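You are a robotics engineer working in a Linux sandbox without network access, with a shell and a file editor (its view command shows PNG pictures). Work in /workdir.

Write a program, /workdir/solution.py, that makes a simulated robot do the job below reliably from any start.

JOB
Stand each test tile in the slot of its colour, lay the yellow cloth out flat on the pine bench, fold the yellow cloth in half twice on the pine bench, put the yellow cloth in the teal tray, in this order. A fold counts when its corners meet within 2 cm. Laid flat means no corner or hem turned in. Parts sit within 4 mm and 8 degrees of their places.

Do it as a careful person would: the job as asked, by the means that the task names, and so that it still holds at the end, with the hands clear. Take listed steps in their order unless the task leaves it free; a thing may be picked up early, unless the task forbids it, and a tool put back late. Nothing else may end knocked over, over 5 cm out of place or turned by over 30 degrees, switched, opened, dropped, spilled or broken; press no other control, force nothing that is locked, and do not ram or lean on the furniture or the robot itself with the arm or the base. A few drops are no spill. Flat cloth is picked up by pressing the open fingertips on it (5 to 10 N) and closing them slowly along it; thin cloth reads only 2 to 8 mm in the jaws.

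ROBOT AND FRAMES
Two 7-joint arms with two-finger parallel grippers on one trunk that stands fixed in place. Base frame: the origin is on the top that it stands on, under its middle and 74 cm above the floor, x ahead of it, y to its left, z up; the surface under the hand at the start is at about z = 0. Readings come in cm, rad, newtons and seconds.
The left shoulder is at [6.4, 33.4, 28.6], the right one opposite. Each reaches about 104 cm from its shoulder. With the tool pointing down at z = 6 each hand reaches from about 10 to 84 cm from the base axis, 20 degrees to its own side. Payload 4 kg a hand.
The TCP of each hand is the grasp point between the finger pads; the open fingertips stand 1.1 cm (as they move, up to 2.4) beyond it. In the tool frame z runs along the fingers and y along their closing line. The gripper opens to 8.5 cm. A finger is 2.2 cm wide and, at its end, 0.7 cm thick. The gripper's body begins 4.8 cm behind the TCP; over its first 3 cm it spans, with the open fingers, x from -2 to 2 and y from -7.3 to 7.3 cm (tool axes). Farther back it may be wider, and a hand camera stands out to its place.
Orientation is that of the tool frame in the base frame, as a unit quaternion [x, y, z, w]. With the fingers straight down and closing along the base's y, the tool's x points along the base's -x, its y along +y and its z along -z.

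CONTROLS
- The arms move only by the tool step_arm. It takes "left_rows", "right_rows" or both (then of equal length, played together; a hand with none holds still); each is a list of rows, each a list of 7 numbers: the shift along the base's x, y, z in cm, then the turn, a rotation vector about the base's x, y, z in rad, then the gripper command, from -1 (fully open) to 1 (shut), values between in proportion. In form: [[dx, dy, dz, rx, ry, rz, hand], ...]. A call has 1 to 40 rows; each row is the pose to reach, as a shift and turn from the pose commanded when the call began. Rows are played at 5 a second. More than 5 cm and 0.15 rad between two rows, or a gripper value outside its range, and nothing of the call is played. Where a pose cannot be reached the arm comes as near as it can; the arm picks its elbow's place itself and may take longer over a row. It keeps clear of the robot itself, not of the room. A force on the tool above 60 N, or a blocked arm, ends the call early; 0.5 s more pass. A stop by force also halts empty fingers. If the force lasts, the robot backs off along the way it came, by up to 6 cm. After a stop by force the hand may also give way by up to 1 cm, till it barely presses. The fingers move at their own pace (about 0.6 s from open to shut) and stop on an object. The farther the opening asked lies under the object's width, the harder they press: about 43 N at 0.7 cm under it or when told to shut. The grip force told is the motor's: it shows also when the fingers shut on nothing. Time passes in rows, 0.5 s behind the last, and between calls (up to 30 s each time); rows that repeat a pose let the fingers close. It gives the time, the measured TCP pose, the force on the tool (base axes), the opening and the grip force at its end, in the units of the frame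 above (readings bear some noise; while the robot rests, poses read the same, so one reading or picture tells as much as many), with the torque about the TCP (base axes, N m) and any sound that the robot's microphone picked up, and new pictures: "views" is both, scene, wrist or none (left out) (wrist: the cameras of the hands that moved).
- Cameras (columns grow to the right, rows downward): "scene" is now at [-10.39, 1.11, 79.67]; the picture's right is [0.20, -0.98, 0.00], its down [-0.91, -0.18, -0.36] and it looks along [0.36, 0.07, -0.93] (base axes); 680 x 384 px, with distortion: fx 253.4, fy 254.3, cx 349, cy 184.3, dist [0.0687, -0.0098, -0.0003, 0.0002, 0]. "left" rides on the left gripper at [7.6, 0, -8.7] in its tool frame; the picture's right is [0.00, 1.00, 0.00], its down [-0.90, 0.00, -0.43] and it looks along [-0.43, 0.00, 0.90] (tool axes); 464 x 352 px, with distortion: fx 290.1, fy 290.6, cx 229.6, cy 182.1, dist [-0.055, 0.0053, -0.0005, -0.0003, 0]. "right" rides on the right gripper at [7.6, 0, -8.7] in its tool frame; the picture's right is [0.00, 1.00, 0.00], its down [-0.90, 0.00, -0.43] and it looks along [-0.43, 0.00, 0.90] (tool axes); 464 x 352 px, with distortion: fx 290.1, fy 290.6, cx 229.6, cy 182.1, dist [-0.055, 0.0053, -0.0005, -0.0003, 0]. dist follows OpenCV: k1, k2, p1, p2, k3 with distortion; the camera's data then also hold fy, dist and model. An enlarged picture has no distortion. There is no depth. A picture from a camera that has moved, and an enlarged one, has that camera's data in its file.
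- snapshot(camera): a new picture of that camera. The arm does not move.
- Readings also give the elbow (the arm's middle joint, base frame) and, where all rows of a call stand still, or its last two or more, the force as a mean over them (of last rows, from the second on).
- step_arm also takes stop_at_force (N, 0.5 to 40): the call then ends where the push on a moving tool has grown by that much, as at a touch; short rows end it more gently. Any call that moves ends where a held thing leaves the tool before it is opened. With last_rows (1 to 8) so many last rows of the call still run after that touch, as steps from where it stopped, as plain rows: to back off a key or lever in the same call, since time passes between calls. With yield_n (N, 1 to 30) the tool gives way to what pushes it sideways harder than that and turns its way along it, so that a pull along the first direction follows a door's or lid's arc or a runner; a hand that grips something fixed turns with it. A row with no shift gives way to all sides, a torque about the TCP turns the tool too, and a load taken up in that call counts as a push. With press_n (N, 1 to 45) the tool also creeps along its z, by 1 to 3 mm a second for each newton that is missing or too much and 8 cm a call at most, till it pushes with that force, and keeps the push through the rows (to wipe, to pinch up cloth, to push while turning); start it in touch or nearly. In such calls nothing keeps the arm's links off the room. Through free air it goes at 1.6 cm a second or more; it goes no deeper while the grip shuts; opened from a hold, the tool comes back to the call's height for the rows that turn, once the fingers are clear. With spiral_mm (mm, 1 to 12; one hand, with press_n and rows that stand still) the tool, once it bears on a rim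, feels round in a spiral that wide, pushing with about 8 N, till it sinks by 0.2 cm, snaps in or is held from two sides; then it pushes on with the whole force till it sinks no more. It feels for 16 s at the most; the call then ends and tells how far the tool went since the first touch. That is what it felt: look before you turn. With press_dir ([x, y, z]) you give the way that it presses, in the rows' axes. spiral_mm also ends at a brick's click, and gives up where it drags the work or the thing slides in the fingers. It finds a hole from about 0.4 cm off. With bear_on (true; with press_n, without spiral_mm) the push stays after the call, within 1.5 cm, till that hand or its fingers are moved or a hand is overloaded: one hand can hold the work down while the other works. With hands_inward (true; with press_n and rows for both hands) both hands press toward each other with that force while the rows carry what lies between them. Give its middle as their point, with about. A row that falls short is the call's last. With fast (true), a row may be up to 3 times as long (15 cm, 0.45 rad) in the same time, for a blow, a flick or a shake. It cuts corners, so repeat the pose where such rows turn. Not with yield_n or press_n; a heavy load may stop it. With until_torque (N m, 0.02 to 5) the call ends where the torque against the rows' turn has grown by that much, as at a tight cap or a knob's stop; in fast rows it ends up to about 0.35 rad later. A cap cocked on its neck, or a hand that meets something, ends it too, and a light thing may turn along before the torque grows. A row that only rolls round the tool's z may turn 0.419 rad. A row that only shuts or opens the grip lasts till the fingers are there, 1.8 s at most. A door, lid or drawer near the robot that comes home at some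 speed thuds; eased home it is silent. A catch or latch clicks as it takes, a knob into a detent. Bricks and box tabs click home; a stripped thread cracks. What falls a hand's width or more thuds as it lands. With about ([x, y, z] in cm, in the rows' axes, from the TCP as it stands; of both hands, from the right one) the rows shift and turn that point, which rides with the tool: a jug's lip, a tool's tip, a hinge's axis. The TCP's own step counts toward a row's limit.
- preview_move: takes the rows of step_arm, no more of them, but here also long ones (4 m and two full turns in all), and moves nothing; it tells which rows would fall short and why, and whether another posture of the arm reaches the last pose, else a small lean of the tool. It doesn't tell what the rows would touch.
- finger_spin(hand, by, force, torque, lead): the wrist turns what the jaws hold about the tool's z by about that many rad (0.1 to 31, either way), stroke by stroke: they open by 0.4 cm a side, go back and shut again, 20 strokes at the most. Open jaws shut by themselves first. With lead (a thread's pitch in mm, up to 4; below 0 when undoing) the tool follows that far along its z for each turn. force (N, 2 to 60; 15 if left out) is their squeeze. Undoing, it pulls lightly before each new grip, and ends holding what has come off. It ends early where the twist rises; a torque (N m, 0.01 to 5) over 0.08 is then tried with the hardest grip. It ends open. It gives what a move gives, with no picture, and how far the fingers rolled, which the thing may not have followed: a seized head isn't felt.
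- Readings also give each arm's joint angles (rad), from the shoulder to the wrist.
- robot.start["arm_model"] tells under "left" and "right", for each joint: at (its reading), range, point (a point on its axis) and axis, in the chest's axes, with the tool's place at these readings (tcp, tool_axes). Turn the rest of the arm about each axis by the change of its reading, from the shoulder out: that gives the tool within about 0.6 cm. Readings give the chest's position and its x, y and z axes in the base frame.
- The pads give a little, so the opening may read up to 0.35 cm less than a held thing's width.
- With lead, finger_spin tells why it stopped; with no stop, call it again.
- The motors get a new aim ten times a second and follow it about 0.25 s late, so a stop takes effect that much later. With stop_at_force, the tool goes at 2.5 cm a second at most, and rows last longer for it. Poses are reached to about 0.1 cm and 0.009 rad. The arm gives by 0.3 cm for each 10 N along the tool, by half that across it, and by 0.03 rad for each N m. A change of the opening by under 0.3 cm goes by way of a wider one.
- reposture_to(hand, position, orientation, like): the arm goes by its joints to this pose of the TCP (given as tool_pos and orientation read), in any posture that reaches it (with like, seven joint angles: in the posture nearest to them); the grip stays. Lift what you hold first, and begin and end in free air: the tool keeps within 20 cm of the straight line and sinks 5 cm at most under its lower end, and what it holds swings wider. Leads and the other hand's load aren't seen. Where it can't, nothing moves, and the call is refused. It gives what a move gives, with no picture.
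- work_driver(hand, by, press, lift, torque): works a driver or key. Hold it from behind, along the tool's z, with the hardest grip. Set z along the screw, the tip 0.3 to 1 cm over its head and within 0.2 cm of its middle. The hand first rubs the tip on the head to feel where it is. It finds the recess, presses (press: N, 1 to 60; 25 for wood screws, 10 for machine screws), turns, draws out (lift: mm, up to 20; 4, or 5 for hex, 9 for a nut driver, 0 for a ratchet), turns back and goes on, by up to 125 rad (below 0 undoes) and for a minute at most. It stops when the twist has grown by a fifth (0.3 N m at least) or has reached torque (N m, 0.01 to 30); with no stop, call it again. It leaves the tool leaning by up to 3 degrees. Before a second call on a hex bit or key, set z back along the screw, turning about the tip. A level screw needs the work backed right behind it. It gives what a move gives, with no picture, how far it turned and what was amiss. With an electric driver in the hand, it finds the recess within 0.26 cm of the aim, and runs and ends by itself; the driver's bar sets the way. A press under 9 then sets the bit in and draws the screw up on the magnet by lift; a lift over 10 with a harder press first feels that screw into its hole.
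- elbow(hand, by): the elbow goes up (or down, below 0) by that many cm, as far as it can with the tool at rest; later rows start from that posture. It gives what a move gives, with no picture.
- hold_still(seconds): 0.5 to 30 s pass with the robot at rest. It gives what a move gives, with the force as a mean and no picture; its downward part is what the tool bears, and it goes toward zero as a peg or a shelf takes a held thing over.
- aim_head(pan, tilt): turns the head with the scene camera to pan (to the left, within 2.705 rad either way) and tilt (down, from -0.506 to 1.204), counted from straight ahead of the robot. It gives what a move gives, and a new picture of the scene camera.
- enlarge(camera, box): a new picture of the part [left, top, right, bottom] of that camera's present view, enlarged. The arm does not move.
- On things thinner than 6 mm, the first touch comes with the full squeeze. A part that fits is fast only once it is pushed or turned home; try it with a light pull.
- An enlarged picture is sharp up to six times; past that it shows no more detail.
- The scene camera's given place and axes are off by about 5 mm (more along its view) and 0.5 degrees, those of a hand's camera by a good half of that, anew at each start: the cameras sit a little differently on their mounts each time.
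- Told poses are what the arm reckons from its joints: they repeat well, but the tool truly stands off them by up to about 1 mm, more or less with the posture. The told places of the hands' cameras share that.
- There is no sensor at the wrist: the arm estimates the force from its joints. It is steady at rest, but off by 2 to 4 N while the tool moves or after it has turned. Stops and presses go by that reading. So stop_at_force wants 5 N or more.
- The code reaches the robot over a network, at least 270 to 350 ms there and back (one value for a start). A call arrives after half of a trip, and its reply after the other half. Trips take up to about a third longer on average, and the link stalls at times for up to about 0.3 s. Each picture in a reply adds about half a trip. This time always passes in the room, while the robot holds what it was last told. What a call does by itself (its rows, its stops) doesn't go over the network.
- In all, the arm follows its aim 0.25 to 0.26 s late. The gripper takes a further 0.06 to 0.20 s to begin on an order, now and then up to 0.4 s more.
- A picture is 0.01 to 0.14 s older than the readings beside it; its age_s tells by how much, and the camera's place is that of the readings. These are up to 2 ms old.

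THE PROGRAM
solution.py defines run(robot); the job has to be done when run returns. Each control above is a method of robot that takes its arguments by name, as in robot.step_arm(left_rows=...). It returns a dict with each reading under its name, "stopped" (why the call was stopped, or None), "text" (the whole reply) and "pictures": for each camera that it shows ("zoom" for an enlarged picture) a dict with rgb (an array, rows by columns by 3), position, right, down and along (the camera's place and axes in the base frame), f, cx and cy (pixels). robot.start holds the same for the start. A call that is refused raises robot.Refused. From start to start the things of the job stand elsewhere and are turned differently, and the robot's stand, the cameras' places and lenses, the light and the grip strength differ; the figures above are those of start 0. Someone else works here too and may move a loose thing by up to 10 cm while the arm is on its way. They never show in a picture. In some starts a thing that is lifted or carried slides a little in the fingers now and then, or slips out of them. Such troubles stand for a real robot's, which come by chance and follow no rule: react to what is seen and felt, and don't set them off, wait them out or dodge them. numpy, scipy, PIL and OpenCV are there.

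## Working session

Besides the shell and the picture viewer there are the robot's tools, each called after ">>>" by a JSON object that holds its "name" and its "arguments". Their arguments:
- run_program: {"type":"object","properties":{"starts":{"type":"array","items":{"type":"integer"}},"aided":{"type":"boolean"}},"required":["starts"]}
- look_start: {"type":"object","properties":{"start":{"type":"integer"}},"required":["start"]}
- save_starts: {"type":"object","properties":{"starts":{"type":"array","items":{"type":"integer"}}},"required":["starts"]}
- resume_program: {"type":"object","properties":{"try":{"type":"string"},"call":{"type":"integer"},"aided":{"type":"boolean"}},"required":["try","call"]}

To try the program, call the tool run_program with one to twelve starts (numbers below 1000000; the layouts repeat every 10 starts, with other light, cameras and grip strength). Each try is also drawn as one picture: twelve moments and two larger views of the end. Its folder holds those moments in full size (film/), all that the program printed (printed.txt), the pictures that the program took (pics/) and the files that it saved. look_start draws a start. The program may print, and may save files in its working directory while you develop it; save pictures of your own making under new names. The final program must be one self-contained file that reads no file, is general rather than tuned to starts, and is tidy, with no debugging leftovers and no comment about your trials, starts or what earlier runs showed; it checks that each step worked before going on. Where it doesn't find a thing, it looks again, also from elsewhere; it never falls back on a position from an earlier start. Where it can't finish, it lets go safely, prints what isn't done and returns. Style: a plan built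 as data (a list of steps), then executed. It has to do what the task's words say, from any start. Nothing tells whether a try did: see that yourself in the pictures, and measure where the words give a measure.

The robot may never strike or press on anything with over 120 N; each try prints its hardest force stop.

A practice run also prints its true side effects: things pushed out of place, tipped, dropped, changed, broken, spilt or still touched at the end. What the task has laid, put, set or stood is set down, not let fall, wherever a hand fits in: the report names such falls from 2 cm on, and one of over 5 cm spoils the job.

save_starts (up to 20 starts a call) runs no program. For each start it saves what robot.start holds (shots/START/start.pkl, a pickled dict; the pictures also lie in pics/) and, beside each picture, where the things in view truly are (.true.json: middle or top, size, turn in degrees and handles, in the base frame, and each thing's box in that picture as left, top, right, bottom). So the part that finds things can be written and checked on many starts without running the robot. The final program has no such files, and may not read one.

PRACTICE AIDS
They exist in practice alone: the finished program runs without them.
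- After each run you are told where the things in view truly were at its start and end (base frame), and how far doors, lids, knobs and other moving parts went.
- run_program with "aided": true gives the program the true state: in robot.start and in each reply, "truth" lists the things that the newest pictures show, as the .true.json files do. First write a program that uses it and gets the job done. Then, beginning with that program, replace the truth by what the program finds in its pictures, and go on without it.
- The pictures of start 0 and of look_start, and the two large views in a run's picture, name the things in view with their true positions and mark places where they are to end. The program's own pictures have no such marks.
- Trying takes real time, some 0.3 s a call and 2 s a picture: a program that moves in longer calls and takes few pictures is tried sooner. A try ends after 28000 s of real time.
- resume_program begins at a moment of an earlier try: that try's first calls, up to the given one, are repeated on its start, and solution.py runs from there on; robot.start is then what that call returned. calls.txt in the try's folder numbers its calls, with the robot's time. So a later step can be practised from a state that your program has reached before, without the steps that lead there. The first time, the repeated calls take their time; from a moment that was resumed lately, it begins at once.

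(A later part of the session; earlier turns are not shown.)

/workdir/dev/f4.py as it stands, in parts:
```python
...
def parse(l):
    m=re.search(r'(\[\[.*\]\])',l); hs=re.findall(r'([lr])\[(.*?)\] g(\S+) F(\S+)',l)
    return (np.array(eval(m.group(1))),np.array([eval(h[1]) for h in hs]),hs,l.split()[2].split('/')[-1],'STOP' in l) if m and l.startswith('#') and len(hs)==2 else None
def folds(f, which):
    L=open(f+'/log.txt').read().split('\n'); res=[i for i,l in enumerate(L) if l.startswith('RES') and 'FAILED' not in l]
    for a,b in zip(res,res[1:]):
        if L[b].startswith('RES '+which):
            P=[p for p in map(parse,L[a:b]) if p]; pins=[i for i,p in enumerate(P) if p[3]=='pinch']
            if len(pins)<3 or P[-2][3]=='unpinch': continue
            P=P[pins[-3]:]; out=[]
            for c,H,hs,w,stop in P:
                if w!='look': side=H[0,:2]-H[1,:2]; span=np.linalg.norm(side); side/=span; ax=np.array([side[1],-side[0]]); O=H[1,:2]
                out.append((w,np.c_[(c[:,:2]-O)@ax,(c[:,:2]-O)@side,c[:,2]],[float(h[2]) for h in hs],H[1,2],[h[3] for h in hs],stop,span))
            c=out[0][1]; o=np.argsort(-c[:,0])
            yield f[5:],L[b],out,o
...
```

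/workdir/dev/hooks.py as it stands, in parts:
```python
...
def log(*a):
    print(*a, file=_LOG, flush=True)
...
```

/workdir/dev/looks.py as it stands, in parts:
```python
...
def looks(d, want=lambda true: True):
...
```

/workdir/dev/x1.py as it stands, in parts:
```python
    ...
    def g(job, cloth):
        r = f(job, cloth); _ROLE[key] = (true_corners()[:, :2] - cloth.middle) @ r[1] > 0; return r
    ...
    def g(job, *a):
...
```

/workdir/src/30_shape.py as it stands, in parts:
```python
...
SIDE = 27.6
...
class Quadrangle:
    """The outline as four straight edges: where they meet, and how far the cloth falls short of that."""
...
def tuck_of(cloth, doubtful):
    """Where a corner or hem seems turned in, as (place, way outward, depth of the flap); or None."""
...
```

View /workdir/tmp/m.png

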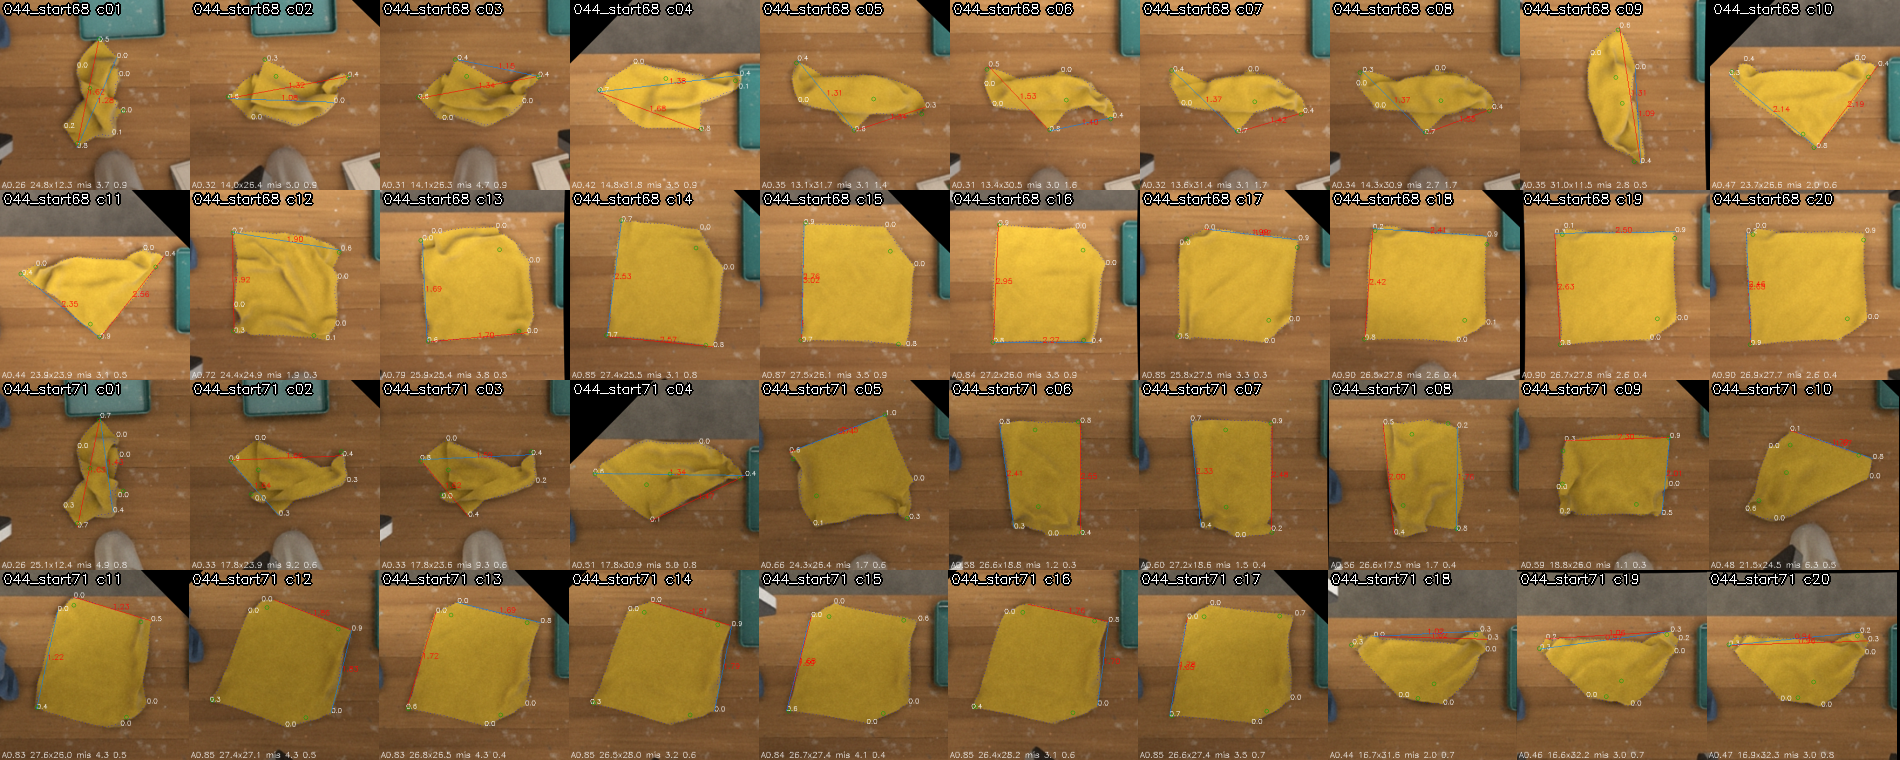

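```bash
cd /workdir; cat src/30_shape.py; grep -B6 -m1 REFUSED runs/044_start61/log.txt | cut -c1-260
```

```text
# ---------------------------------------------------------------- the cloth's outline

SIDE = 27.6


def stretch(cloth, index, start, end):
    """The outline from start to end, in cm along it from its point of this index."""
    steps = np.arange(start / cloth.CELL, end / cloth.CELL, np.sign(end - start)).astype(int)
    return cloth.outline[(index + steps) % len(cloth.outline)]


def line_through(points):
    """Middle, direction and roughness of a run of points."""
    middle = points.mean(0)
    way = np.linalg.svd(points - middle, full_matrices=False)[2][0]
    return middle, way * np.sign(way @ (points[-1] - points[0])), float(np.std((points - middle) @ across(way)))


class Landmark:
    """A point of the outline, the lines that leave it, and how like a true corner it looks."""

    def __init__(self, cloth, index):
        self.index, self.at = index % len(cloth.outline), cloth.outline[index % len(cloth.outline)]
        a, self.forward, rough_a = line_through(stretch(cloth, index, 0.8, 5))
        b, self.backward, rough_b = line_through(stretch(cloth, index, -0.8, -5))
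        angle = (heading(self.backward) - heading(self.forward)) % (2 * PI)
        if 0.8 < angle < 2.2:
            meeting = a + self.forward * np.linalg.solve(np.c_[self.forward, -self.backward], b - a)[0]
            self.at = meeting if length(meeting - self.at) < 0.9 else self.at
        inside = [self.at + u * self.forward + v * self.backward
                  for u, v in itertools.product(np.arange(0.7, 5, 0.5), repeat=2) if u + v < 6.5]
        square = np.exp(-((angle - PI / 2) / 0.33) ** 2 - (max(rough_a, rough_b) / 0.25) ** 2)
        smooth = np.exp(-(cloth.unevenness(inside) / 0.07) ** 2)
        self.trueness = max(square * (0.55 + 0.45 * smooth), np.interp(angle, [1.1, 2.0], [0.4, 0]))


def corners_of(cloth):
    outline, reach = cloth.outline, int(2 / cloth.CELL)
    ahead, behind = np.roll(outline, -reach, 0) - outline, outline - np.roll(outline, reach, 0)
    turn = wrap(np.arctan2(ahead[:, 1], ahead[:, 0]) - np.arctan2(behind[:, 1], behind[:, 0]))
    sharpest = np.max([np.roll(turn, shift) for shift in range(-reach, reach + 1)], 0)
    return [Landmark(cloth, index) for index in np.flatnonzero((turn == sharpest) & (turn > 0.5))]


def flank_end(cloth, corner, sign):
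    """Where the outline stops running straight on from a corner."""
    flank = stretch(cloth, corner.index, 0, sign * SIDE)
    count = 10
    while count < len(flank) and np.abs((flank[:count] - flank[0]) @ across(unit(flank[count] - flank[0]))).max() < 0.7:
        count += 2
    return Landmark(cloth, corner.index + sign * (count - 10))


def straightness(cloth, start, end):
    """Near one where the outline runs straight from start to end, else near zero."""
    run = (end.index - start.index) % len(cloth.outline) * cloth.CELL
    inward = (stretch(cloth, start.index, 0, run) - start.at) @ across(unit(end.at - start.at))
    return np.exp(-(inward.min() / 2) ** 2 - (inward.max() / 3) ** 2)


def pairs_of(cloth, doubtful):
    """Pairs of places to hold, best first, as (merit, straightness, one, other); a whole hem is best."""
    corners = corners_of(cloth)
    pairs = list(itertools.combinations(corners, 2))
    pairs += [(corner, flank_end(cloth, corner, sign)) for corner in corners for sign in (1, -1)]
    rated = []
    for a, b in pairs:
        span, trueness = length(b.at - a.at), np.sort([a.trueness, b.trueness])
        if span > 14:
            straight = max(straightness(cloth, a, b), straightness(cloth, b, a))
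            hem = straight * np.interp(span, [14, 22, 26, SIDE + 0.8, SIDE + 2], [0.3, 0.55, 1, 1, 0])
            merit = trueness @ [0.6, 1] + hem * (0.3 + trueness[1]) + 0.5 * min(span, 24) / 24
            merit -= 0.25 * sum(length(end.at - spot) < 6 for spot in doubtful for end in (a, b))
            rated.append((merit, straight, a, b))
    return sorted(rated, key=lambda pair: -pair[0])


class Quadrangle:
    """The outline as four straight edges: where they meet, and how far the cloth falls short of that."""

    def __init__(self, cloth):
        outline, angle = cloth.outline, heading(cloth.rectangle()[1])
        ends = np.array([(outline @ toward(angle + PI / 4 + k * PI / 2)).argmax() for k in range(4)])
        runs = np.maximum((np.roll(ends, -1) - ends) % len(outline), 10) * cloth.CELL
        edges = [line_through(stretch(cloth, end, 0.12 * run, 0.88 * run)) for end, run in zip(ends, runs)]
        self.tips, self.ways = outline[ends], [edge[1] for edge in edges]
        self.corners = np.array([a + u * np.linalg.lstsq(np.c_[u, -v], b - a, rcond=None)[0][0]
                                 for (a, u, _), (b, v, _) in zip(edges[-1:] + edges[:-1], edges)])
        self.sides = np.linalg.norm(self.tips - np.roll(self.tips, 1, 0), axis=1)
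        self.lacks = cdist(self.corners, outline).min(1)
        self.bluntness, self.waviness = self.lacks.max(), max(edge[2] for edge in edges)

    def off_square(self):
        """How far the worst tip lies from its place in the whole cloth's square."""
        tips = ((self.tips - self.tips.mean(0)) @ [1, 1j]) * (-1j) ** np.arange(4)
        return np.abs(tips - tips.sum() / abs(tips.sum()) * SIDE / np.sqrt(2)).max()

    def edge(self, way):
        """The middle of the edge that faces this way, and the way inward from it."""
        ends = (self.corners + self.tips) / 2
        k = ((ends + np.roll(ends, 1, 0)) @ way).argmax()
        return (ends[k] + ends[k - 1]) / 2, across(unit(self.tips[k] - self.tips[k - 1]))


def tuck_of(cloth, doubtful):
    """Where a corner or hem seems turned in, as (place, way outward, depth of the flap); or None."""
    shape, found = Quadrangle(cloth), []
    if shape.waviness < 0.3 and shape.bluntness > (0.9 if cloth.area > 0.945 * SIDE ** 2 else 1.7):
        k = shape.lacks.argmax()
        index = np.linalg.norm(cloth.outline - shape.corners[k], axis=1).argmin()
        middle, way, _ = line_through(stretch(cloth, index, -1.2, 1.2))
        return middle, unit(shape.ways[k - 1] - shape.ways[k] - across(way)), shape.bluntness
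    for k, edge in itertools.product(range(4), range(2)):
        along = shape.ways[k] if edge else -across(shape.ways[k - 1])
        local = (cloth.outline - shape.corners[k]) @ np.c_[along, across(along)]
        inside = np.minimum(local, SIDE - local)
        lack = gaussian_filter1d(inside.min(1), 3, mode='wrap')
        index = (lack - 0.04 * inside.max(1)).argmax()
        middle, way, _ = line_through(stretch(cloth, index, -1.8, 1.8))
        fit = (np.exp(-(lack / 0.3) ** 2).sum() - (lack < -0.9).sum()) * cloth.CELL
        if lack[index] > 1.4:
            found.append((fit - 25 * sum(length(middle - spot) < 12 for spot in doubtful), middle, -across(way), lack[index]))
    fit, *tuck = max(found, key=lambda tuck: tuck[0], default=(0,))
    return tuck if fit > SIDE else None


def lies_flat(cloth, slack):
    shape = Quadrangle(cloth)
    return max(shape.off_square(), shape.bluntness / 0.9, shape.waviness / 0.25, (1 - cloth.area / SIDE ** 2) / 0.03) < 1 + slack


def has_shape(cloth, sizes, slack):
    shape = Quadrangle(cloth)
    spare = np.sort(shape.sides) - np.repeat(sizes, 2)
    return max(spare.max() / 0.5, -spare.min() / 2.3, shape.bluntness / 1.5, shape.waviness / 0.29) < 1 + slack


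#99 324.8 untuck/hover l[28.51, -13.05, 17.6, 0.36, -0.01, 0.01] g3.12 F3 r[43.02, -48.57, 21.99, 2.36, 0.0, 0.0] g8.53 F1  
#100 326.8 untuck/hover l[26.48, -16.51, 8.22, -0.03, 0.0, -0.01] g3.04 F3 r[43.03, -48.57, 22.0, 2.36, 0.0, 0.0] g4.03 F1  
#101 328.9 untuck/scoop l[26.43, -16.56, 0.07, -0.03, 0.01, -0.0] g3.04 F5 [[47.0, -13.7, 0.1], [47.2, -41.1, 0.1], [19.9, -40.9, 0.1], [21.4, -14.7, 0.1]] 
#102 332.3 untuck/scoop l[26.37, -18.08, 0.33, -0.04, -0.0, 0.0] g0.21 F5 [[46.8, -13.6, 0.1], [47.2, -41.1, 0.1], [19.9, -40.9, 0.1], [21.6, -15.2, 0.1]] 
#103 335.8 smooth/untuck l[26.3, -19.11, 0.72, -0.03, -0.02, -0.59] g0.21 F3 [[46.2, -13.5, 0.1], [47.2, -41.1, 0.1], [19.9, -41.0, 0.1], [21.7, -16.1, 1.9]] 
      TEXT ['left hand out of reach, approached as far as the arm can: row 12 (row 12: joint 6 at its end (1 is at the shoulder); short by 0.6 cm and 0.0 rad)'] [[18.0, -7.0, 31.0], [17.0, -37.0, 69.0]]
REFUSED step_arm row 1 steps farther than a row can; nothing moved
```

```bash
cd /workdir; cat dev/looks.py; sed -i "s/p\[3\]=='pinch'/p[3] in ('pinch','gather','raise_ridge')/" dev/f4.py; python3 dev/f4.py fold2 runs/044_start{63,66,67,65} | cut -c1-200; for k in 63 66; do awk '/^RES fold2/{f=1} f' runs/044_start$k/log.txt | grep -E "^#|==" | grep -E "\[\[|==" | sed -E 's/l\[[^]]*\] //; s/r\[[^]]*\] //' | cut -c1-200; done
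```

```text
# yields (name, patch, true corners, line) for each cloth look of a run
import glob, json, re, sys
exec(''.join(open(f).read() for f in sorted(glob.glob('/workdir/src/[123]*.py'))))
def loadpic(path):
    p = json.load(open(path[:-4] + '.json')); p['rgb'] = cv2.imread(path)[..., ::-1].copy(); p['position'] = np.array(p['position']); p['gap'] = 8.5; return p
def looks(d, want=lambda true: True):
    L = open(d + '/log.txt').read().split('\n'); err = np.zeros(6)
    pics = [(f, np.array(json.load(open(f[:-4] + '.json'))['position'])) for f in sorted(glob.glob(d + '/pics/*right.png'))]
    pics = [p for p in pics if p[1][2] > 45]; last = None
    for i, l in enumerate(L):
        if '> camera_error [' in l: err = np.array(eval(l.split('camera_error')[1].split('(')[0]))
        if l.startswith('== cloth'):
            prev = next(x for x in L[i::-1] if x.startswith('#')); m = re.search(r'(\[\[.*\]\])', prev)
            if not m: continue
            true = np.array(eval(m.group(1)))
            if not want(true) or (last is not None and np.abs(last - true).max() < 0.3): continue
            last = true; n = int(prev.split()[0][1:]); r = eval(re.search(r' r(\[.*?\])', prev).group(1))
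            cam = np.array(r[:3]) + rotation(np.r_[r, 0]).apply([7.6, 0, -11.1]); mid = np.array(re.search(r't \S+ \[(.*?)\]', l).group(1).split(), float)
            size = np.array(re.search(r'\] \[(.*?)\]', l).group(1).split(), float)
            for f, at in pics[::-1]:
                if length(at - cam) < 1.5:
                    P = Patch(corrected(loadpic(f), err), 'yellow', mid, 0.2)
                    if P.area > 50 and length(P.rectangle()[0] - mid) < 0.3 and length(P.rectangle()[2] - size) < 0.4:
                        yield d[5:] + ' ' + l.split()[2], P, true, f; break
## 044_start63 fold2 387.2 spread 1.8 BO BI span 9.9
   gath 5.64/5.59 z0.2 F0/0 [[13.4,-2.4,0.7],[13.4,-2.5,0.3],[-13.6,-1.9,0.1],[-13.5,-2.1,1.2]] 
   gath 2.95/3.00 z0.1 F9/9 [[12.3,-2.1,0.7],[12.4,-2.2,0.3],[-12.4,-2.1,0.1],[-12.2,-2.3,1.2]] 
   pinc 2.28/2.23 z0.5 F-1/-1 [[12.3,-1.8,0.7],[12.4,-2.0,0.3],[-12.3,-1.8,0.1],[-12.2,-2.0,1.3]] STOP
   pinc 0.24/0.41 z0.5 F-1/-0 [[11.8,-2.2,0.7],[11.9,-2.3,0.4],[-12.2,-2.3,0.1],[-12.1,-2.4,1.2]] 
   rais 0.24/0.41 z2.7 F0/-1 [[11.1,-2.2,0.7],[11.3,-2.4,0.4],[-11.5,-2.3,0.1],[-11.4,-2.4,1.1]] 
   carr 0.24/0.41 z15.1 F-1/-2 [[0.3,-2.4,3.1],[-1.3,-2.6,3.0],[-1.5,-1.8,2.7],[-3.8,-2.7,4.2]] 
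   carr 0.24/0.41 z0.9 F0/-0 [[-11.6,-2.7,0.1],[-11.9,-2.7,0.2],[-12.5,-2.0,0.2],[-12.1,-2.6,1.6]] 
   rele 1.63/1.61 z6.0 F-1/-1 [[-16.0,-2.9,0.1],[-16.4,-2.8,0.1],[-16.9,-2.1,0.1],[-16.2,-2.7,1.7]] 
## 044_start66 fold2 340.6 spread 1.4 BO BI span 9.9
   gath 5.13/5.20 z0.2 F-2/2 [[13.6,-2.3,0.5],[13.7,-2.5,0.4],[-13.8,-2.5,0.4],[-13.4,-2.6,0.3]] 
   gath 2.97/2.97 z0.1 F10/10 [[12.5,-2.6,0.2],[12.5,-2.7,0.1],[-12.7,-2.7,0.3],[-12.2,-2.8,0.3]] 
   pinc 0.23/0.44 z0.6 F-2/5 [[11.9,-2.4,0.5],[12.0,-2.5,0.4],[-11.6,-2.6,0.3],[-10.5,-2.7,0.2]] 
   rais 0.23/0.32 z2.6 F-2/-1 [[11.3,-2.6,0.5],[11.5,-2.7,0.4],[-10.0,-3.4,0.4],[-8.9,-3.5,0.2]] 
   carr 0.23/0.28 z15.1 F-1/0 [[-0.3,-2.7,3.4],[-0.4,-2.1,2.6],[-1.8,-2.5,2.8],[-1.6,-2.4,4.1]] 
   carr 0.23/0.37 z1.0 F-1/7 [[-11.0,-2.9,0.1],[-12.1,-2.3,0.1],[-12.0,-3.0,0.7],[-10.8,-2.9,0.4]] 
   rele 1.63/1.56 z6.0 F-2/-0 [[-15.6,-2.9,0.1],[-16.6,-2.3,0.1],[-16.5,-3.0,0.7],[-15.4,-2.9,0.5]] 
## 044_start67 fold2 388.1 spread 1.8 BO BI span 10.0
   gath 5.63/5.68 z0.1 F-0/4 [[13.0,-2.2,0.2],[13.9,-2.5,0.1],[-13.5,-2.4,0.1],[-13.5,-2.2,1.2]] 
   gath 2.99/3.04 z0.1 F13/11 [[11.7,-2.8,0.2],[12.5,-3.1,0.1],[-12.2,-2.6,0.1],[-12.2,-2.4,1.1]] 
   pinc 2.21/2.23 z0.4 F-0/4 [[11.8,-2.4,0.2],[12.8,-2.7,0.1],[-12.2,-2.2,0.1],[-12.3,-1.9,1.0]] STOP
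   pinc 0.21/0.28 z0.5 F-2/2 [[11.5,-2.5,0.2],[12.3,-2.8,0.1],[-11.7,-3.0,0.1],[-11.9,-2.9,1.0]] 
   rais 0.21/0.28 z2.7 F-2/1 [[10.7,-2.6,0.2],[11.7,-2.9,0.1],[-11.1,-3.0,0.1],[-11.3,-2.9,1.0]] 
   carr 0.21/0.28 z15.2 F-1/3 [[0.4,-2.5,3.4],[-0.2,-2.8,2.5],[-1.0,-2.7,3.1],[-3.0,-3.0,3.7]] 
   carr 0.21/0.28 z1.1 F1/9 [[-10.9,-3.0,0.1],[-12.4,-2.9,0.1],[-12.1,-3.0,0.1],[-12.2,-3.1,1.4]] 
   rele 1.61/1.61 z5.9 F-0/2 [[-15.4,-2.8,0.1],[-16.9,-2.7,0.1],[-16.7,-2.8,0.1],[-16.6,-2.9,1.5]] 
## 044_start65 fold2 356.5 spread 1.9 BO BI span 10.0
   gath 5.64/5.64 z0.2 F2/2 [[13.7,-1.8,0.3],[13.6,-2.3,0.1],[-14.0,-2.5,0.1],[-12.8,-2.6,0.2]] 
   gath 2.94/2.94 z0.1 F10/12 [[12.6,-2.0,0.2],[12.4,-2.4,0.1],[-12.5,-3.4,0.1],[-11.4,-3.3,0.2]] 
   pinc 0.25/0.37 z0.8 F2/8 [[11.8,-2.7,0.2],[11.8,-3.0,0.1],[-11.6,-3.3,0.1],[-9.9,-3.4,0.2]] 
   rais 0.25/0.28 z2.6 F3/0 [[11.4,-2.5,0.2],[11.4,-2.8,0.1],[-10.5,-3.6,0.1],[-8.5,-3.7,0.1]] 
   carr 0.25/0.28 z15.1 F1/-1 [[0.4,-2.3,3.1],[0.5,-2.2,2.7],[-1.9,-2.4,2.6],[-1.5,-2.9,4.4]] 
   carr 0.25/0.31 z1.1 F4/7 [[-11.1,-2.8,0.1],[-11.9,-2.5,0.1],[-12.3,-3.1,0.2],[-10.5,-3.4,0.4]] 
   rele 1.64/1.64 z6.0 F2/-2 [[-15.7,-2.7,0.1],[-16.6,-2.4,0.1],[-17.0,-2.9,0.2],[-15.2,-3.3,0.4]] 
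#113 389.4 find/look g3.96 F-1 g8.52 F-0 [[20.2, -21.2, 1.7], [20.4, -21.4, 0.1], [20.0, -21.3, 0.1], [19.5, -20.6, 0.1]] 
== cloth 15 t 389.4 [ 26.5 -14.4] [14.3 14.4] misfit [0.52 0.09] open 0.27 sides [1.6, 0.4, 0.9, 1.8] diag 1.6 1.2 z [1.7, 0.1, 0.1, 0.1]
#114 392.8 find/look g3.96 F-1 g8.52 F-1 [[20.2, -21.2, 1.7], [20.4, -21.4, 0.1], [20.0, -21.3, 0.1], [19.5, -20.6, 0.1]] 
== tray [ 47.2  -42.36] 0.0 [18.8 18.8] [47.2, -42.2, 1.3] 90.0
#120 411.9 find/look g3.96 F-0 g8.52 F0 [[20.2, -21.2, 1.7], [20.4, -21.4, 0.1], [20.0, -21.3, 0.1], [19.5, -20.6, 0.1]] 
== tray [ 48.   -14.61] 0.0 [18.8 18.6] [48.0, -14.6, 1.3] 90.0
#121 414.5 find/look g3.96 F-0 g8.52 F0 [[20.2, -21.2, 1.7], [20.4, -21.4, 0.1], [20.0, -21.3, 0.1], [19.5, -20.6, 0.1]] 
== cloth 16 t 414.5 [ 26.6 -14.4] [14.2 14.4] misfit [0.45 0.05] open 0.27 sides [1.6, 0.4, 0.9, 1.8] diag 1.6 1.2 z [1.7, 0.1, 0.1, 0.1]
#124 424.5 stow/scoop g3.00 F2 g3.00 F1 [[20.2, -21.2, 1.7], [20.4, -21.4, 0.1], [20.0, -21.3, 0.1], [19.5, -20.7, 0.1]] 
#125 427.9 stow/scoop g0.24 F-0 g0.31 F6 [[19.8, -21.4, 1.7], [20.2, -21.6, 0.1], [19.8, -21.5, 0.1], [19.3, -20.9, 0.1]] 
#126 433.6 draw_into_tray/carry g0.24 F0 g0.31 F-0 [[40.6, -21.4, 2.4], [40.8, -21.6, 0.5], [40.5, -21.5, 0.5], [40.0, -21.1, 0.5]] 
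#127 435.8 stow/draw_into_tray g2.35 F-1 g2.45 F-1 [[40.6, -21.3, 2.4], [40.7, -21.5, 0.5], [40.3, -21.5, 0.5], [39.9, -21.0, 0.5]] 
#128 439.7 find/look g3.96 F-0 g8.52 F-1 [[40.6, -21.3, 2.4], [40.7, -21.5, 0.5], [40.3, -21.5, 0.5], [39.9, -21.0, 0.5]] 
== cloth 17 t 439.7 [ 47.  -14.8] [13.9 13.8] misfit [0.43 0.06] open 0.26 sides [1.9, 0.4, 0.6, 2.0] diag 1.9 0.9 z [2.4, 0.5, 0.5, 0.5]
#104 342.9 find/look g3.96 F-1 g8.51 F-0 [[20.6, -24.8, 0.1], [19.6, -24.2, 0.1], [19.7, -24.9, 0.7], [20.8, -24.8, 0.5]] 
== cloth 14 t 342.9 [ 26.6 -17.8] [14.8 14. ] misfit [0.66 0.09] open 0.28 sides [1.2, 0.9, 1.1, 0.4] diag 1.1 1.4 z [0.1, 0.1, 0.7, 0.5]
#105 346.4 find/look g3.96 F-3 g8.51 F0 [[20.6, -24.8, 0.1], [19.6, -24.2, 0.1], [19.7, -24.9, 0.7], [20.8, -24.8, 0.5]] 
== tray [ 45.6 -42.1] 0.0 [18.8 18.8] [45.4, -42.1, 1.3] 90.0
#111 363.3 find/look g3.96 F-1 g8.51 F-0 [[20.6, -24.8, 0.1], [19.6, -24.2, 0.1], [19.7, -24.9, 0.7], [20.8, -24.8, 0.5]] 
== tray [ 48.4  -17.65] 0.0 [18.8 19. ] [48.3, -17.8, 1.3] 90.0
#112 366.8 find/look g3.96 F-2 g8.51 F-0 [[20.6, -24.8, 0.1], [19.6, -24.2, 0.1], [19.7, -24.9, 0.7], [20.8, -24.8, 0.5]] 
== cloth 15 t 366.8 [ 26.6 -17.8] [14.8 14. ] misfit [0.58 0.12] open 0.28 sides [1.2, 0.9, 1.1, 0.4] diag 1.1 1.4 z [0.1, 0.1, 0.7, 0.5]
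#115 376.0 stow/scoop g3.04 F2 g2.97 F4 [[20.6, -24.8, 0.1], [19.6, -24.2, 0.1], [19.7, -24.9, 0.7], [20.8, -24.8, 0.5]] 
#116 379.6 stow/scoop g0.21 F2 g0.00 F0 [[19.6, -24.3, 0.1], [18.5, -23.7, 0.1], [18.6, -24.2, 0.7], [19.8, -24.2, 0.5]] 
#118 385.5 find/look g4.00 F-1 g8.51 F1 [[19.4, -24.2, 0.1], [18.3, -23.6, 0.1], [18.4, -24.1, 0.7], [19.5, -24.2, 0.5]] 
== tray [ 48.42 -17.62] -0.8 [18.9 18.8] [48.3, -17.8, 1.3] 90.0
#119 388.1 find/look g4.00 F-1 g8.51 F1 [[19.4, -24.2, 0.1], [18.3, -23.6, 0.1], [18.4, -24.1, 0.7], [19.5, -24.2, 0.5]] 
== cloth 16 t 388.1 [ 25.7 -17.6] [14.7 14. ] misfit [0.72 0.12] open 0.27 sides [1.3, 0.8, 1.1, 0.4] diag 1.2 1.4 z [0.1, 0.1, 0.7, 0.5]
#121 393.8 stow/scoop g2.99 F-1 g2.99 F2 [[19.4, -24.2, 0.1], [18.3, -23.6, 0.1], [18.4, -24.1, 0.7], [19.5, -24.2, 0.5]] 
#122 397.3 stow/scoop g0.23 F-1 g0.39 F6 [[19.5, -24.3, 0.1], [18.5, -23.9, 0.1], [18.6, -24.3, 0.6], [19.7, -24.3, 0.4]] 
#123 402.9 draw_into_tray/carry g0.23 F-0 g0.37 F2 [[42.1, -24.8, 0.5], [41.5, -24.7, 0.5], [41.4, -25.0, 1.0], [44.3, -25.0, 1.0]] 
#124 405.2 stow/draw_into_tray g2.37 F-3 g2.37 F-1 [[42.1, -24.8, 0.5], [41.4, -24.7, 0.5], [41.3, -25.0, 1.1], [44.2, -25.0, 1.0]] 
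#125 409.2 find/look g4.05 F-2 g8.49 F0 [[42.1, -24.8, 0.5], [41.4, -24.7, 0.5], [41.3, -25.0, 1.1], [44.2, -25.0, 1.0]] 
== cloth 17 t 409.2 [ 48.1 -17.9] [14.2 13.8] misfit [0.57 0.08] open 0.26 sides [0.7, 0.7, 2.9, 2.2] diag 1.0 2.9 z [0.5, 0.5, 1.1, 1.0]
```

```bash
cd /workdir; cat > dev/p3.py <<'E'
# every two-stage pinch: gather (front,back) of bottom and top layer by stage
import re,sys,glob,numpy as np
sys.path.insert(0,'dev'); from f4 import parse
np.set_printoptions(suppress=True,linewidth=200)
for f in sorted(sum((glob.glob('runs/%s_*'%a) for a in sys.argv[1:]),[])):
    L=open(f+'/log.txt').read().split('\n'); idx=[i for i,l in enumerate(L) if 'pinch_layers/gather' in l][::2]; fr=None
    for i in idx:
        P=[]
        for l in L[i:i+14]:
            p=parse(l)
            if p: P.append((p,float(l.split()[1])))
            if p and p[3]=='raise_ridge': break
        c,H=P[0][0][:2]; side=H[0,:2]-H[1,:2]; side/=np.linalg.norm(side); ax=np.array([side[1],-side[0]]); u=(c[:,:2]-H[1,:2])@ax; v=(c[:,:2]-H[1,:2])@side
        if fr is None or i-last>60:
            F=np.flatnonzero(u>0); B=np.flatnonzero(u<0)
            line=[l for l in L[:i] if 'pinch/gather' in l][-1]; c1,H1=parse(line)[:2]; top=c1[:,0]<H1[:,0].mean()
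            fr=[F[~top[F]][0],F[top[F]][0]]; bk=[B[~top[B]][0],B[top[B]][0]]
        last=i; out=[]
        for (p,t) in P[1:]:
            d=(p[0]-c)[:,:2]@ax; out.append('%s%s z%.2f F%s B%.1f/%.1f T%.1f/%.1f'%('!'*p[4],p[2][1][2],p[1][1,2],p[2][1][3],-d[fr[0]],d[bk[0]],-d[fr[1]],d[bk[1]]))
        print(f[-2:],'g',P[0][0][2][1][2][:3],'mid %.1f/%.1f len %.1f/%.1f'%(*((u[fr]+u[bk])/2),*(u[fr]-u[bk])),' | '.join(out),'L',p[2][0][2],'dt %.0f'%(t-P[1][1]))
E
python3 dev/p3.py 044; grep -m2 "pinch_layers.*STOP" runs/044_start63/log.txt | sed 's/.*STOP//'
```

```text
60 g 5.1 mid -0.0/0.1 len 27.4/27.3 3.01 z0.14 F12 B1.3/1.3 T1.3/1.5 | !2.20 z0.34 F-1 B1.3/1.3 T1.2/1.3 | 0.40 z0.55 F0 B2.0/1.9 T1.9/2.1 | 0.40 z2.71 F0 B2.7/2.5 T2.6/2.5 L 0.00 dt 6
60 g 5.2 mid -0.2/-0.1 len 26.9/27.0 3.01 z0.14 F10 B1.0/1.0 T1.0/1.0 | 0.40 z0.47 F0 B1.3/1.5 T1.4/1.5 | 0.40 z2.67 F0 B1.9/2.1 T2.0/2.1 L 0.25 dt 6
62 g 5.2 mid 0.4/-0.2 len 26.7/27.1 3.00 z0.13 F12 B1.1/0.9 T1.1/1.1 | !2.20 z0.34 F1 B1.0/0.7 T1.2/0.8 | 0.27 z0.56 F1 B1.7/1.2 T1.8/1.5 | 0.27 z2.76 F1 B2.4/1.7 T2.6/2.1 L 0.23 dt 11
63 g 5.5 mid -0.1/-0.1 len 27.0/26.8 3.00 z0.14 F9 B1.1/1.2 T1.2/1.2 | !2.23 z0.45 F-1 B1.2/1.2 T1.3/1.2 | 0.41 z0.52 F-0 B1.6/1.3 T1.7/1.3 | 0.41 z2.70 F-1 B2.2/2.0 T2.3/2.0 L 0.24 dt 10
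64 g 5.6 mid 0.5/-0.5 len 27.3/26.6 2.96 z0.15 F8 B1.9/1.9 T1.8/1.8 | 0.33 z0.53 F1 B1.9/1.7 T1.9/1.7 | 0.33 z2.73 F-3 B2.4/2.2 T2.3/2.2 L 0.23 dt 14
65 g 5.6 mid -0.3/0.2 len 27.7/27.3 3.04 z0.15 F11 B1.2/1.4 T1.1/1.4 | !2.05 z0.31 F1 B1.5/0.7 T1.8/0.6 | 0.19 z0.57 F3 B1.2/0.7 T1.6/1.6 | 0.19 z2.79 F-1 B1.5/1.0 T2.1/2.1 L 0.19 dt 20
65 g 5.6 mid -0.2/0.5 len 27.6/26.6 2.94 z0.13 F12 B1.4/1.4 T1.2/1.3 | 0.37 z0.78 F8 B1.9/2.4 T2.0/2.9 | 0.28 z2.61 F0 B2.3/3.5 T2.4/4.3 L 0.25 dt 23
66 g 5.2 mid -0.1/0.1 len 27.5/27.0 2.97 z0.15 F10 B1.1/1.3 T1.0/1.3 | 0.44 z0.60 F5 B1.6/2.3 T1.7/2.9 | 0.32 z2.60 F-1 B2.3/3.7 T2.5/4.4 L 0.23 dt 14
67 g 5.6 mid 0.4/-0.1 len 27.4/27.1 3.04 z0.10 F12 B1.3/1.2 T1.4/1.3 | !2.23 z0.48 F3 B1.1/0.8 T1.2/0.8 | 0.21 z0.57 F2 B1.3/0.8 T1.7/1.7 | 0.21 z2.78 F2 B1.5/1.1 T2.3/2.3 L 0.21 dt 15
67 g 5.6 mid 0.2/-0.0 len 27.3/25.9 3.08 z0.08 F13 B1.2/1.1 T1.1/1.1 | !2.28 z0.51 F3 B0.9/0.9 T0.8/0.9 | 0.21 z0.51 F2 B0.9/0.9 T0.9/1.2 | 0.21 z2.76 F2 B1.3/1.3 T1.5/1.8 L 0.21 dt 10
67 g 5.6 mid 0.2/-0.2 len 27.4/26.5 3.04 z0.08 F11 B1.4/1.2 T1.4/1.2 | !2.23 z0.43 F4 B1.2/1.1 T1.3/1.0 | 0.28 z0.54 F2 B1.6/1.7 T1.6/1.5 | 0.28 z2.71 F1 B2.3/2.3 T2.3/2.2 L 0.21 dt 10
69 g 5.2 mid 0.1/-0.7 len 27.8/26.4 2.95 z0.12 F11 B1.6/1.6 T1.4/1.5 | !2.28 z0.37 F-0 B1.9/1.5 T1.6/1.5 | 0.32 z0.51 F-0 B1.9/1.7 T1.6/1.6 | 0.32 z2.75 F-1 B2.5/2.3 T2.2/2.3 L 0.28 dt 15
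70 g 5.2 mid 0.2/0.4 len 27.6/26.7 2.96 z0.13 F13 B1.2/1.2 T1.2/1.2 | !2.32 z0.34 F1 B1.2/1.1 T1.2/1.1 | 0.34 z0.60 F2 B1.7/1.6 T1.6/1.6 | 0.34 z2.82 F1 B2.3/2.2 T2.3/2.2 L 0.27 dt 15
 stopped in row 2 (right hand): the held thing left the tool; the commanded pose is now the measured one
```

```bash
cd /workdir; cat > dev/t24.py <<'E'
import sys; exec(open('dev/looks.py').read())
for d in sys.argv[1:]:
    for name,P,true,f in looks(d):
        if P.area>0.8*SIDE**2:
            q=Quadrangle(P); t=tuck_of(P,[])
            print(name,'A%.2f bl %.1f wav %.2f'%(P.area/SIDE**2,q.bluntness,q.waviness),q.lacks.round(1),t and (np.round(t[0],1).tolist(),np.round(t[1],1).tolist(),round(t[2],1)),true[:,:2].tolist())
E
python3 dev/t24.py runs/044_start71 runs/044_start68 | cut -c1-220; grep -n BENCH_EDGE src/*.py | head -3
```

```text
044_start71 11 A0.83 bl 4.2 wav 0.53 [2.4 1.5 4.2 0.3] ([47.6, -39.1], [-0.1, -1.0], np.float64(5.0)) [[52.5, -37.3], [30.3, -33.9], [32.6, -13.2], [56.3, -21.7]]
044_start71 12 A0.86 bl 4.4 wav 0.50 [2.4 0.2 4.4 0.1] ([20.6, -33.6], [-1.0, -0.2], np.float64(4.3)) [[41.9, -40.0], [21.4, -32.5], [25.4, -10.9], [46.8, -23.5]]
044_start71 13 A0.84 bl 4.3 wav 0.43 [2.7 0.3 4.3 0.1] None [[49.9, -42.2], [28.5, -36.0], [29.9, -14.6], [51.7, -24.5]]
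044_start71 14 A0.85 bl 3.7 wav 0.50 [2.4 0.4 3.7 0.1] None [[42.1, -43.7], [21.2, -37.3], [23.9, -15.1], [44.9, -26.7]]
044_start71 15 A0.84 bl 4.1 wav 0.47 [2.7 0.5 4.1 1.6] None [[52.6, -41.5], [31.0, -36.8], [31.5, -14.8], [53.5, -24.1]]
044_start71 16 A0.85 bl 3.1 wav 0.63 [2.7 1.  3.1 0.2] None [[43.1, -42.7], [21.8, -37.7], [23.2, -15.1], [45.1, -26.1]]
044_start71 17 A0.85 bl 3.4 wav 0.66 [2.6 0.9 3.4 0. ] None [[53.7, -40.5], [31.6, -37.6], [30.5, -15.6], [53.5, -23.1]]
044_start68 14 A0.86 bl 3.1 wav 0.82 [0.9 0.  2.1 3.1] ([43.2, -42.3], [0.6, -0.8], np.float64(5.4)) [[21.3, -41.1], [43.8, -38.8], [50.2, -21.6], [23.5, -18.1]]
044_start68 15 A0.87 bl 3.4 wav 0.91 [0.8 0.1 2.  3.4] ([48.6, -40.4], [0.6, -0.8], np.float64(5.0)) [[26.0, -40.3], [47.6, -38.4], [54.0, -18.8], [26.9, -17.7]]
044_start68 16 A0.84 bl 4.3 wav 0.45 [1.1 0.3 0.4 4.3] None [[28.4, -40.8], [49.2, -40.6], [55.1, -21.3], [27.9, -19.7]]
044_start68 17 A0.85 bl 3.3 wav 0.34 [3.3 0.  3.2 0.8] None [[41.1, -44.1], [43.1, -18.5], [20.4, -16.3], [24.2, -37.5]]
044_start68 18 A0.90 bl 2.7 wav 0.38 [1.3 0.3 2.7 0.1] ([40.4, -41.6], [1.0, -0.1], np.float64(3.4)) [[38.1, -46.1], [41.2, -20.3], [16.0, -17.8], [20.4, -41.0]]
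044_start68 19 A0.90 bl 2.7 wav 0.34 [1.2 0.1 2.7 0.1] ([49.6, -38.9], [1.0, 0.0], np.float64(3.3)) [[48.1, -43.3], [48.9, -17.3], [23.5, -16.8], [29.5, -39.3]]
044_start68 20 A0.90 bl 2.6 wav 0.36 [1.2 0.3 2.6 0.1] ([49.6, -38.6], [1.0, -0.1], np.float64(3.4)) [[47.7, -43.1], [48.9, -17.4], [23.4, -16.8], [29.5, -39.3]]
src/40_parts.py:6:TILES_SPREAD, BENCH_EDGE_X = 17.0, 57.5
src/40_parts.py:156:                and length(spot - near) < within and rest.middle[0] - TILES_SPREAD < spot[0] < BENCH_EDGE_X + 2):
src/60_cloth.py:336:        if tuck and tuck[0][0] < BENCH_EDGE_X - 2.5:
```

```bash
cd /workdir; cat > dev/t25.py <<'E'
import re,sys,glob,numpy as np
rows=[]
for f in sorted(sum((glob.glob('runs/%s_*'%a) for a in sys.argv[1:]),[])):
    L=[l for l in open(f+'/log.txt') if l.startswith(('#','RES flat','== cloth'))]; A=None
    H=lambda l:{h[0]:(np.array(eval(h[1])),float(h[2]),float(h[3])) for h in re.findall(r' ([lr])(\[.*?\]) g(\S+) F(\S+)',l)}
    for i,l in enumerate(L):
        if l.startswith('RES flat'): break
        if l.startswith('== cloth'): A=re.search(r'open (\S+)',l)[1]; k=l.split()[2]
        w=l.split()[2] if l[0]=='#' else ''
        isp=lambda x:x[0]=='#' and x.split()[2] in('take/pinch','pinch/gather','pinch/raise_ridge')
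        if isp(l) and not isp(L[i-1]) and isp(L[i+2]):
            j=i+2
            while isp(L[j+1]): j+=1
            a,b,c=H(l),H(L[i+1]),H(L[j])
            for h in a: rows.append((f[5:].replace('start',''),k,A,h,len(a),a[h][0][:2].tolist(),round(np.hypot(*a[h][0][4:6]),2),a[h][2],b[h][2],b[h][0][2],b[h][1],c[h][1],'STOP' in L[i+1],round(float(L[i+1].split()[1])-float(l.split()[1]),1)))
print(len(rows),'pinches; missed l,r',[(sum(r[3]==h and r[11]<=.1 for r in rows),sum(r[3]==h for r in rows)) for h in 'lr'])
for lo,hi in((0,.05),(.05,.15),(.15,.25),(.25,1)): print('lean',lo,[(sum(r[3]==h and r[11]<=.1 and lo<=r[6]<hi for r in rows),sum(r[3]==h and lo<=r[6]<hi for r in rows)) for h in 'lr'])
for r in rows:
    if r[11]<=.1: print(*r)
E
python3 dev/t25.py 044 039 040
```

```text
305 pinches; missed l,r [(4, 126), (10, 179)]
lean 0 [(np.int64(3), np.int64(112)), (np.int64(9), np.int64(110))]
lean 0.05 [(np.int64(0), np.int64(4)), (np.int64(0), np.int64(24))]
lean 0.15 [(np.int64(0), np.int64(4)), (np.int64(1), np.int64(10))]
lean 0.25 [(np.int64(1), np.int64(6)), (np.int64(0), np.int64(35))]
039_42 4 0.57 r 2 [48.87, -29.18] 0.0 -1.0 6.0 0.22 0.07 0.07 False 3.3
040_50 14 0.53 l 2 [31.05, -9.37] 0.0 0.0 6.0 0.14 0.0 0.0 False 3.2
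044_61 4 0.36 r 2 [43.41, -31.39] 0.0 2.0 14.0 0.17 0.0 0.0 False 3.2
044_63 4 0.41 l 2 [51.13, -1.49] 0.0 1.0 8.0 0.17 0.05 0.05 False 3.3
044_64 5 0.61 r 2 [34.98, -28.97] 0.0 1.0 13.0 0.17 0.6 0.0 False 3.2
044_64 6 0.60 r 2 [52.66, -34.79] 0.0 2.0 10.0 0.29 0.52 0.0 False 8.8
044_64 7 0.63 r 2 [49.87, -36.26] 0.0 2.0 10.0 0.2 0.0 0.0 False 8.6
044_68 5 0.36 l 2 [22.63, -32.27] 0.02 0.0 9.0 0.28 0.09 0.09 False 3.4
044_68 6 0.34 r 1 [31.67, -21.63] 0.0 -2.0 4.0 0.16 0.0 0.0 False 3.7
044_68 7 0.35 r 1 [26.85, -21.82] 0.15 -3.0 6.0 0.28 0.12 0.09 False 4.8
044_68 10 0.48 r 2 [38.02, -31.91] 0.0 -2.0 11.0 0.15 0.0 0.0 False 3.4
044_71 6 0.58 l 2 [42.73, -34.94] 0.3 0.0 0.0 0.44 4.0 0.0 False 1.1
044_71 18 0.46 r 1 [40.55, -31.63] 0.0 0.0 8.0 0.23 0.07 0.07 False 4.3
044_71 19 0.48 r 1 [41.15, -25.1] 0.0 0.0 7.0 0.19 0.0 0.0 False 4.7
```

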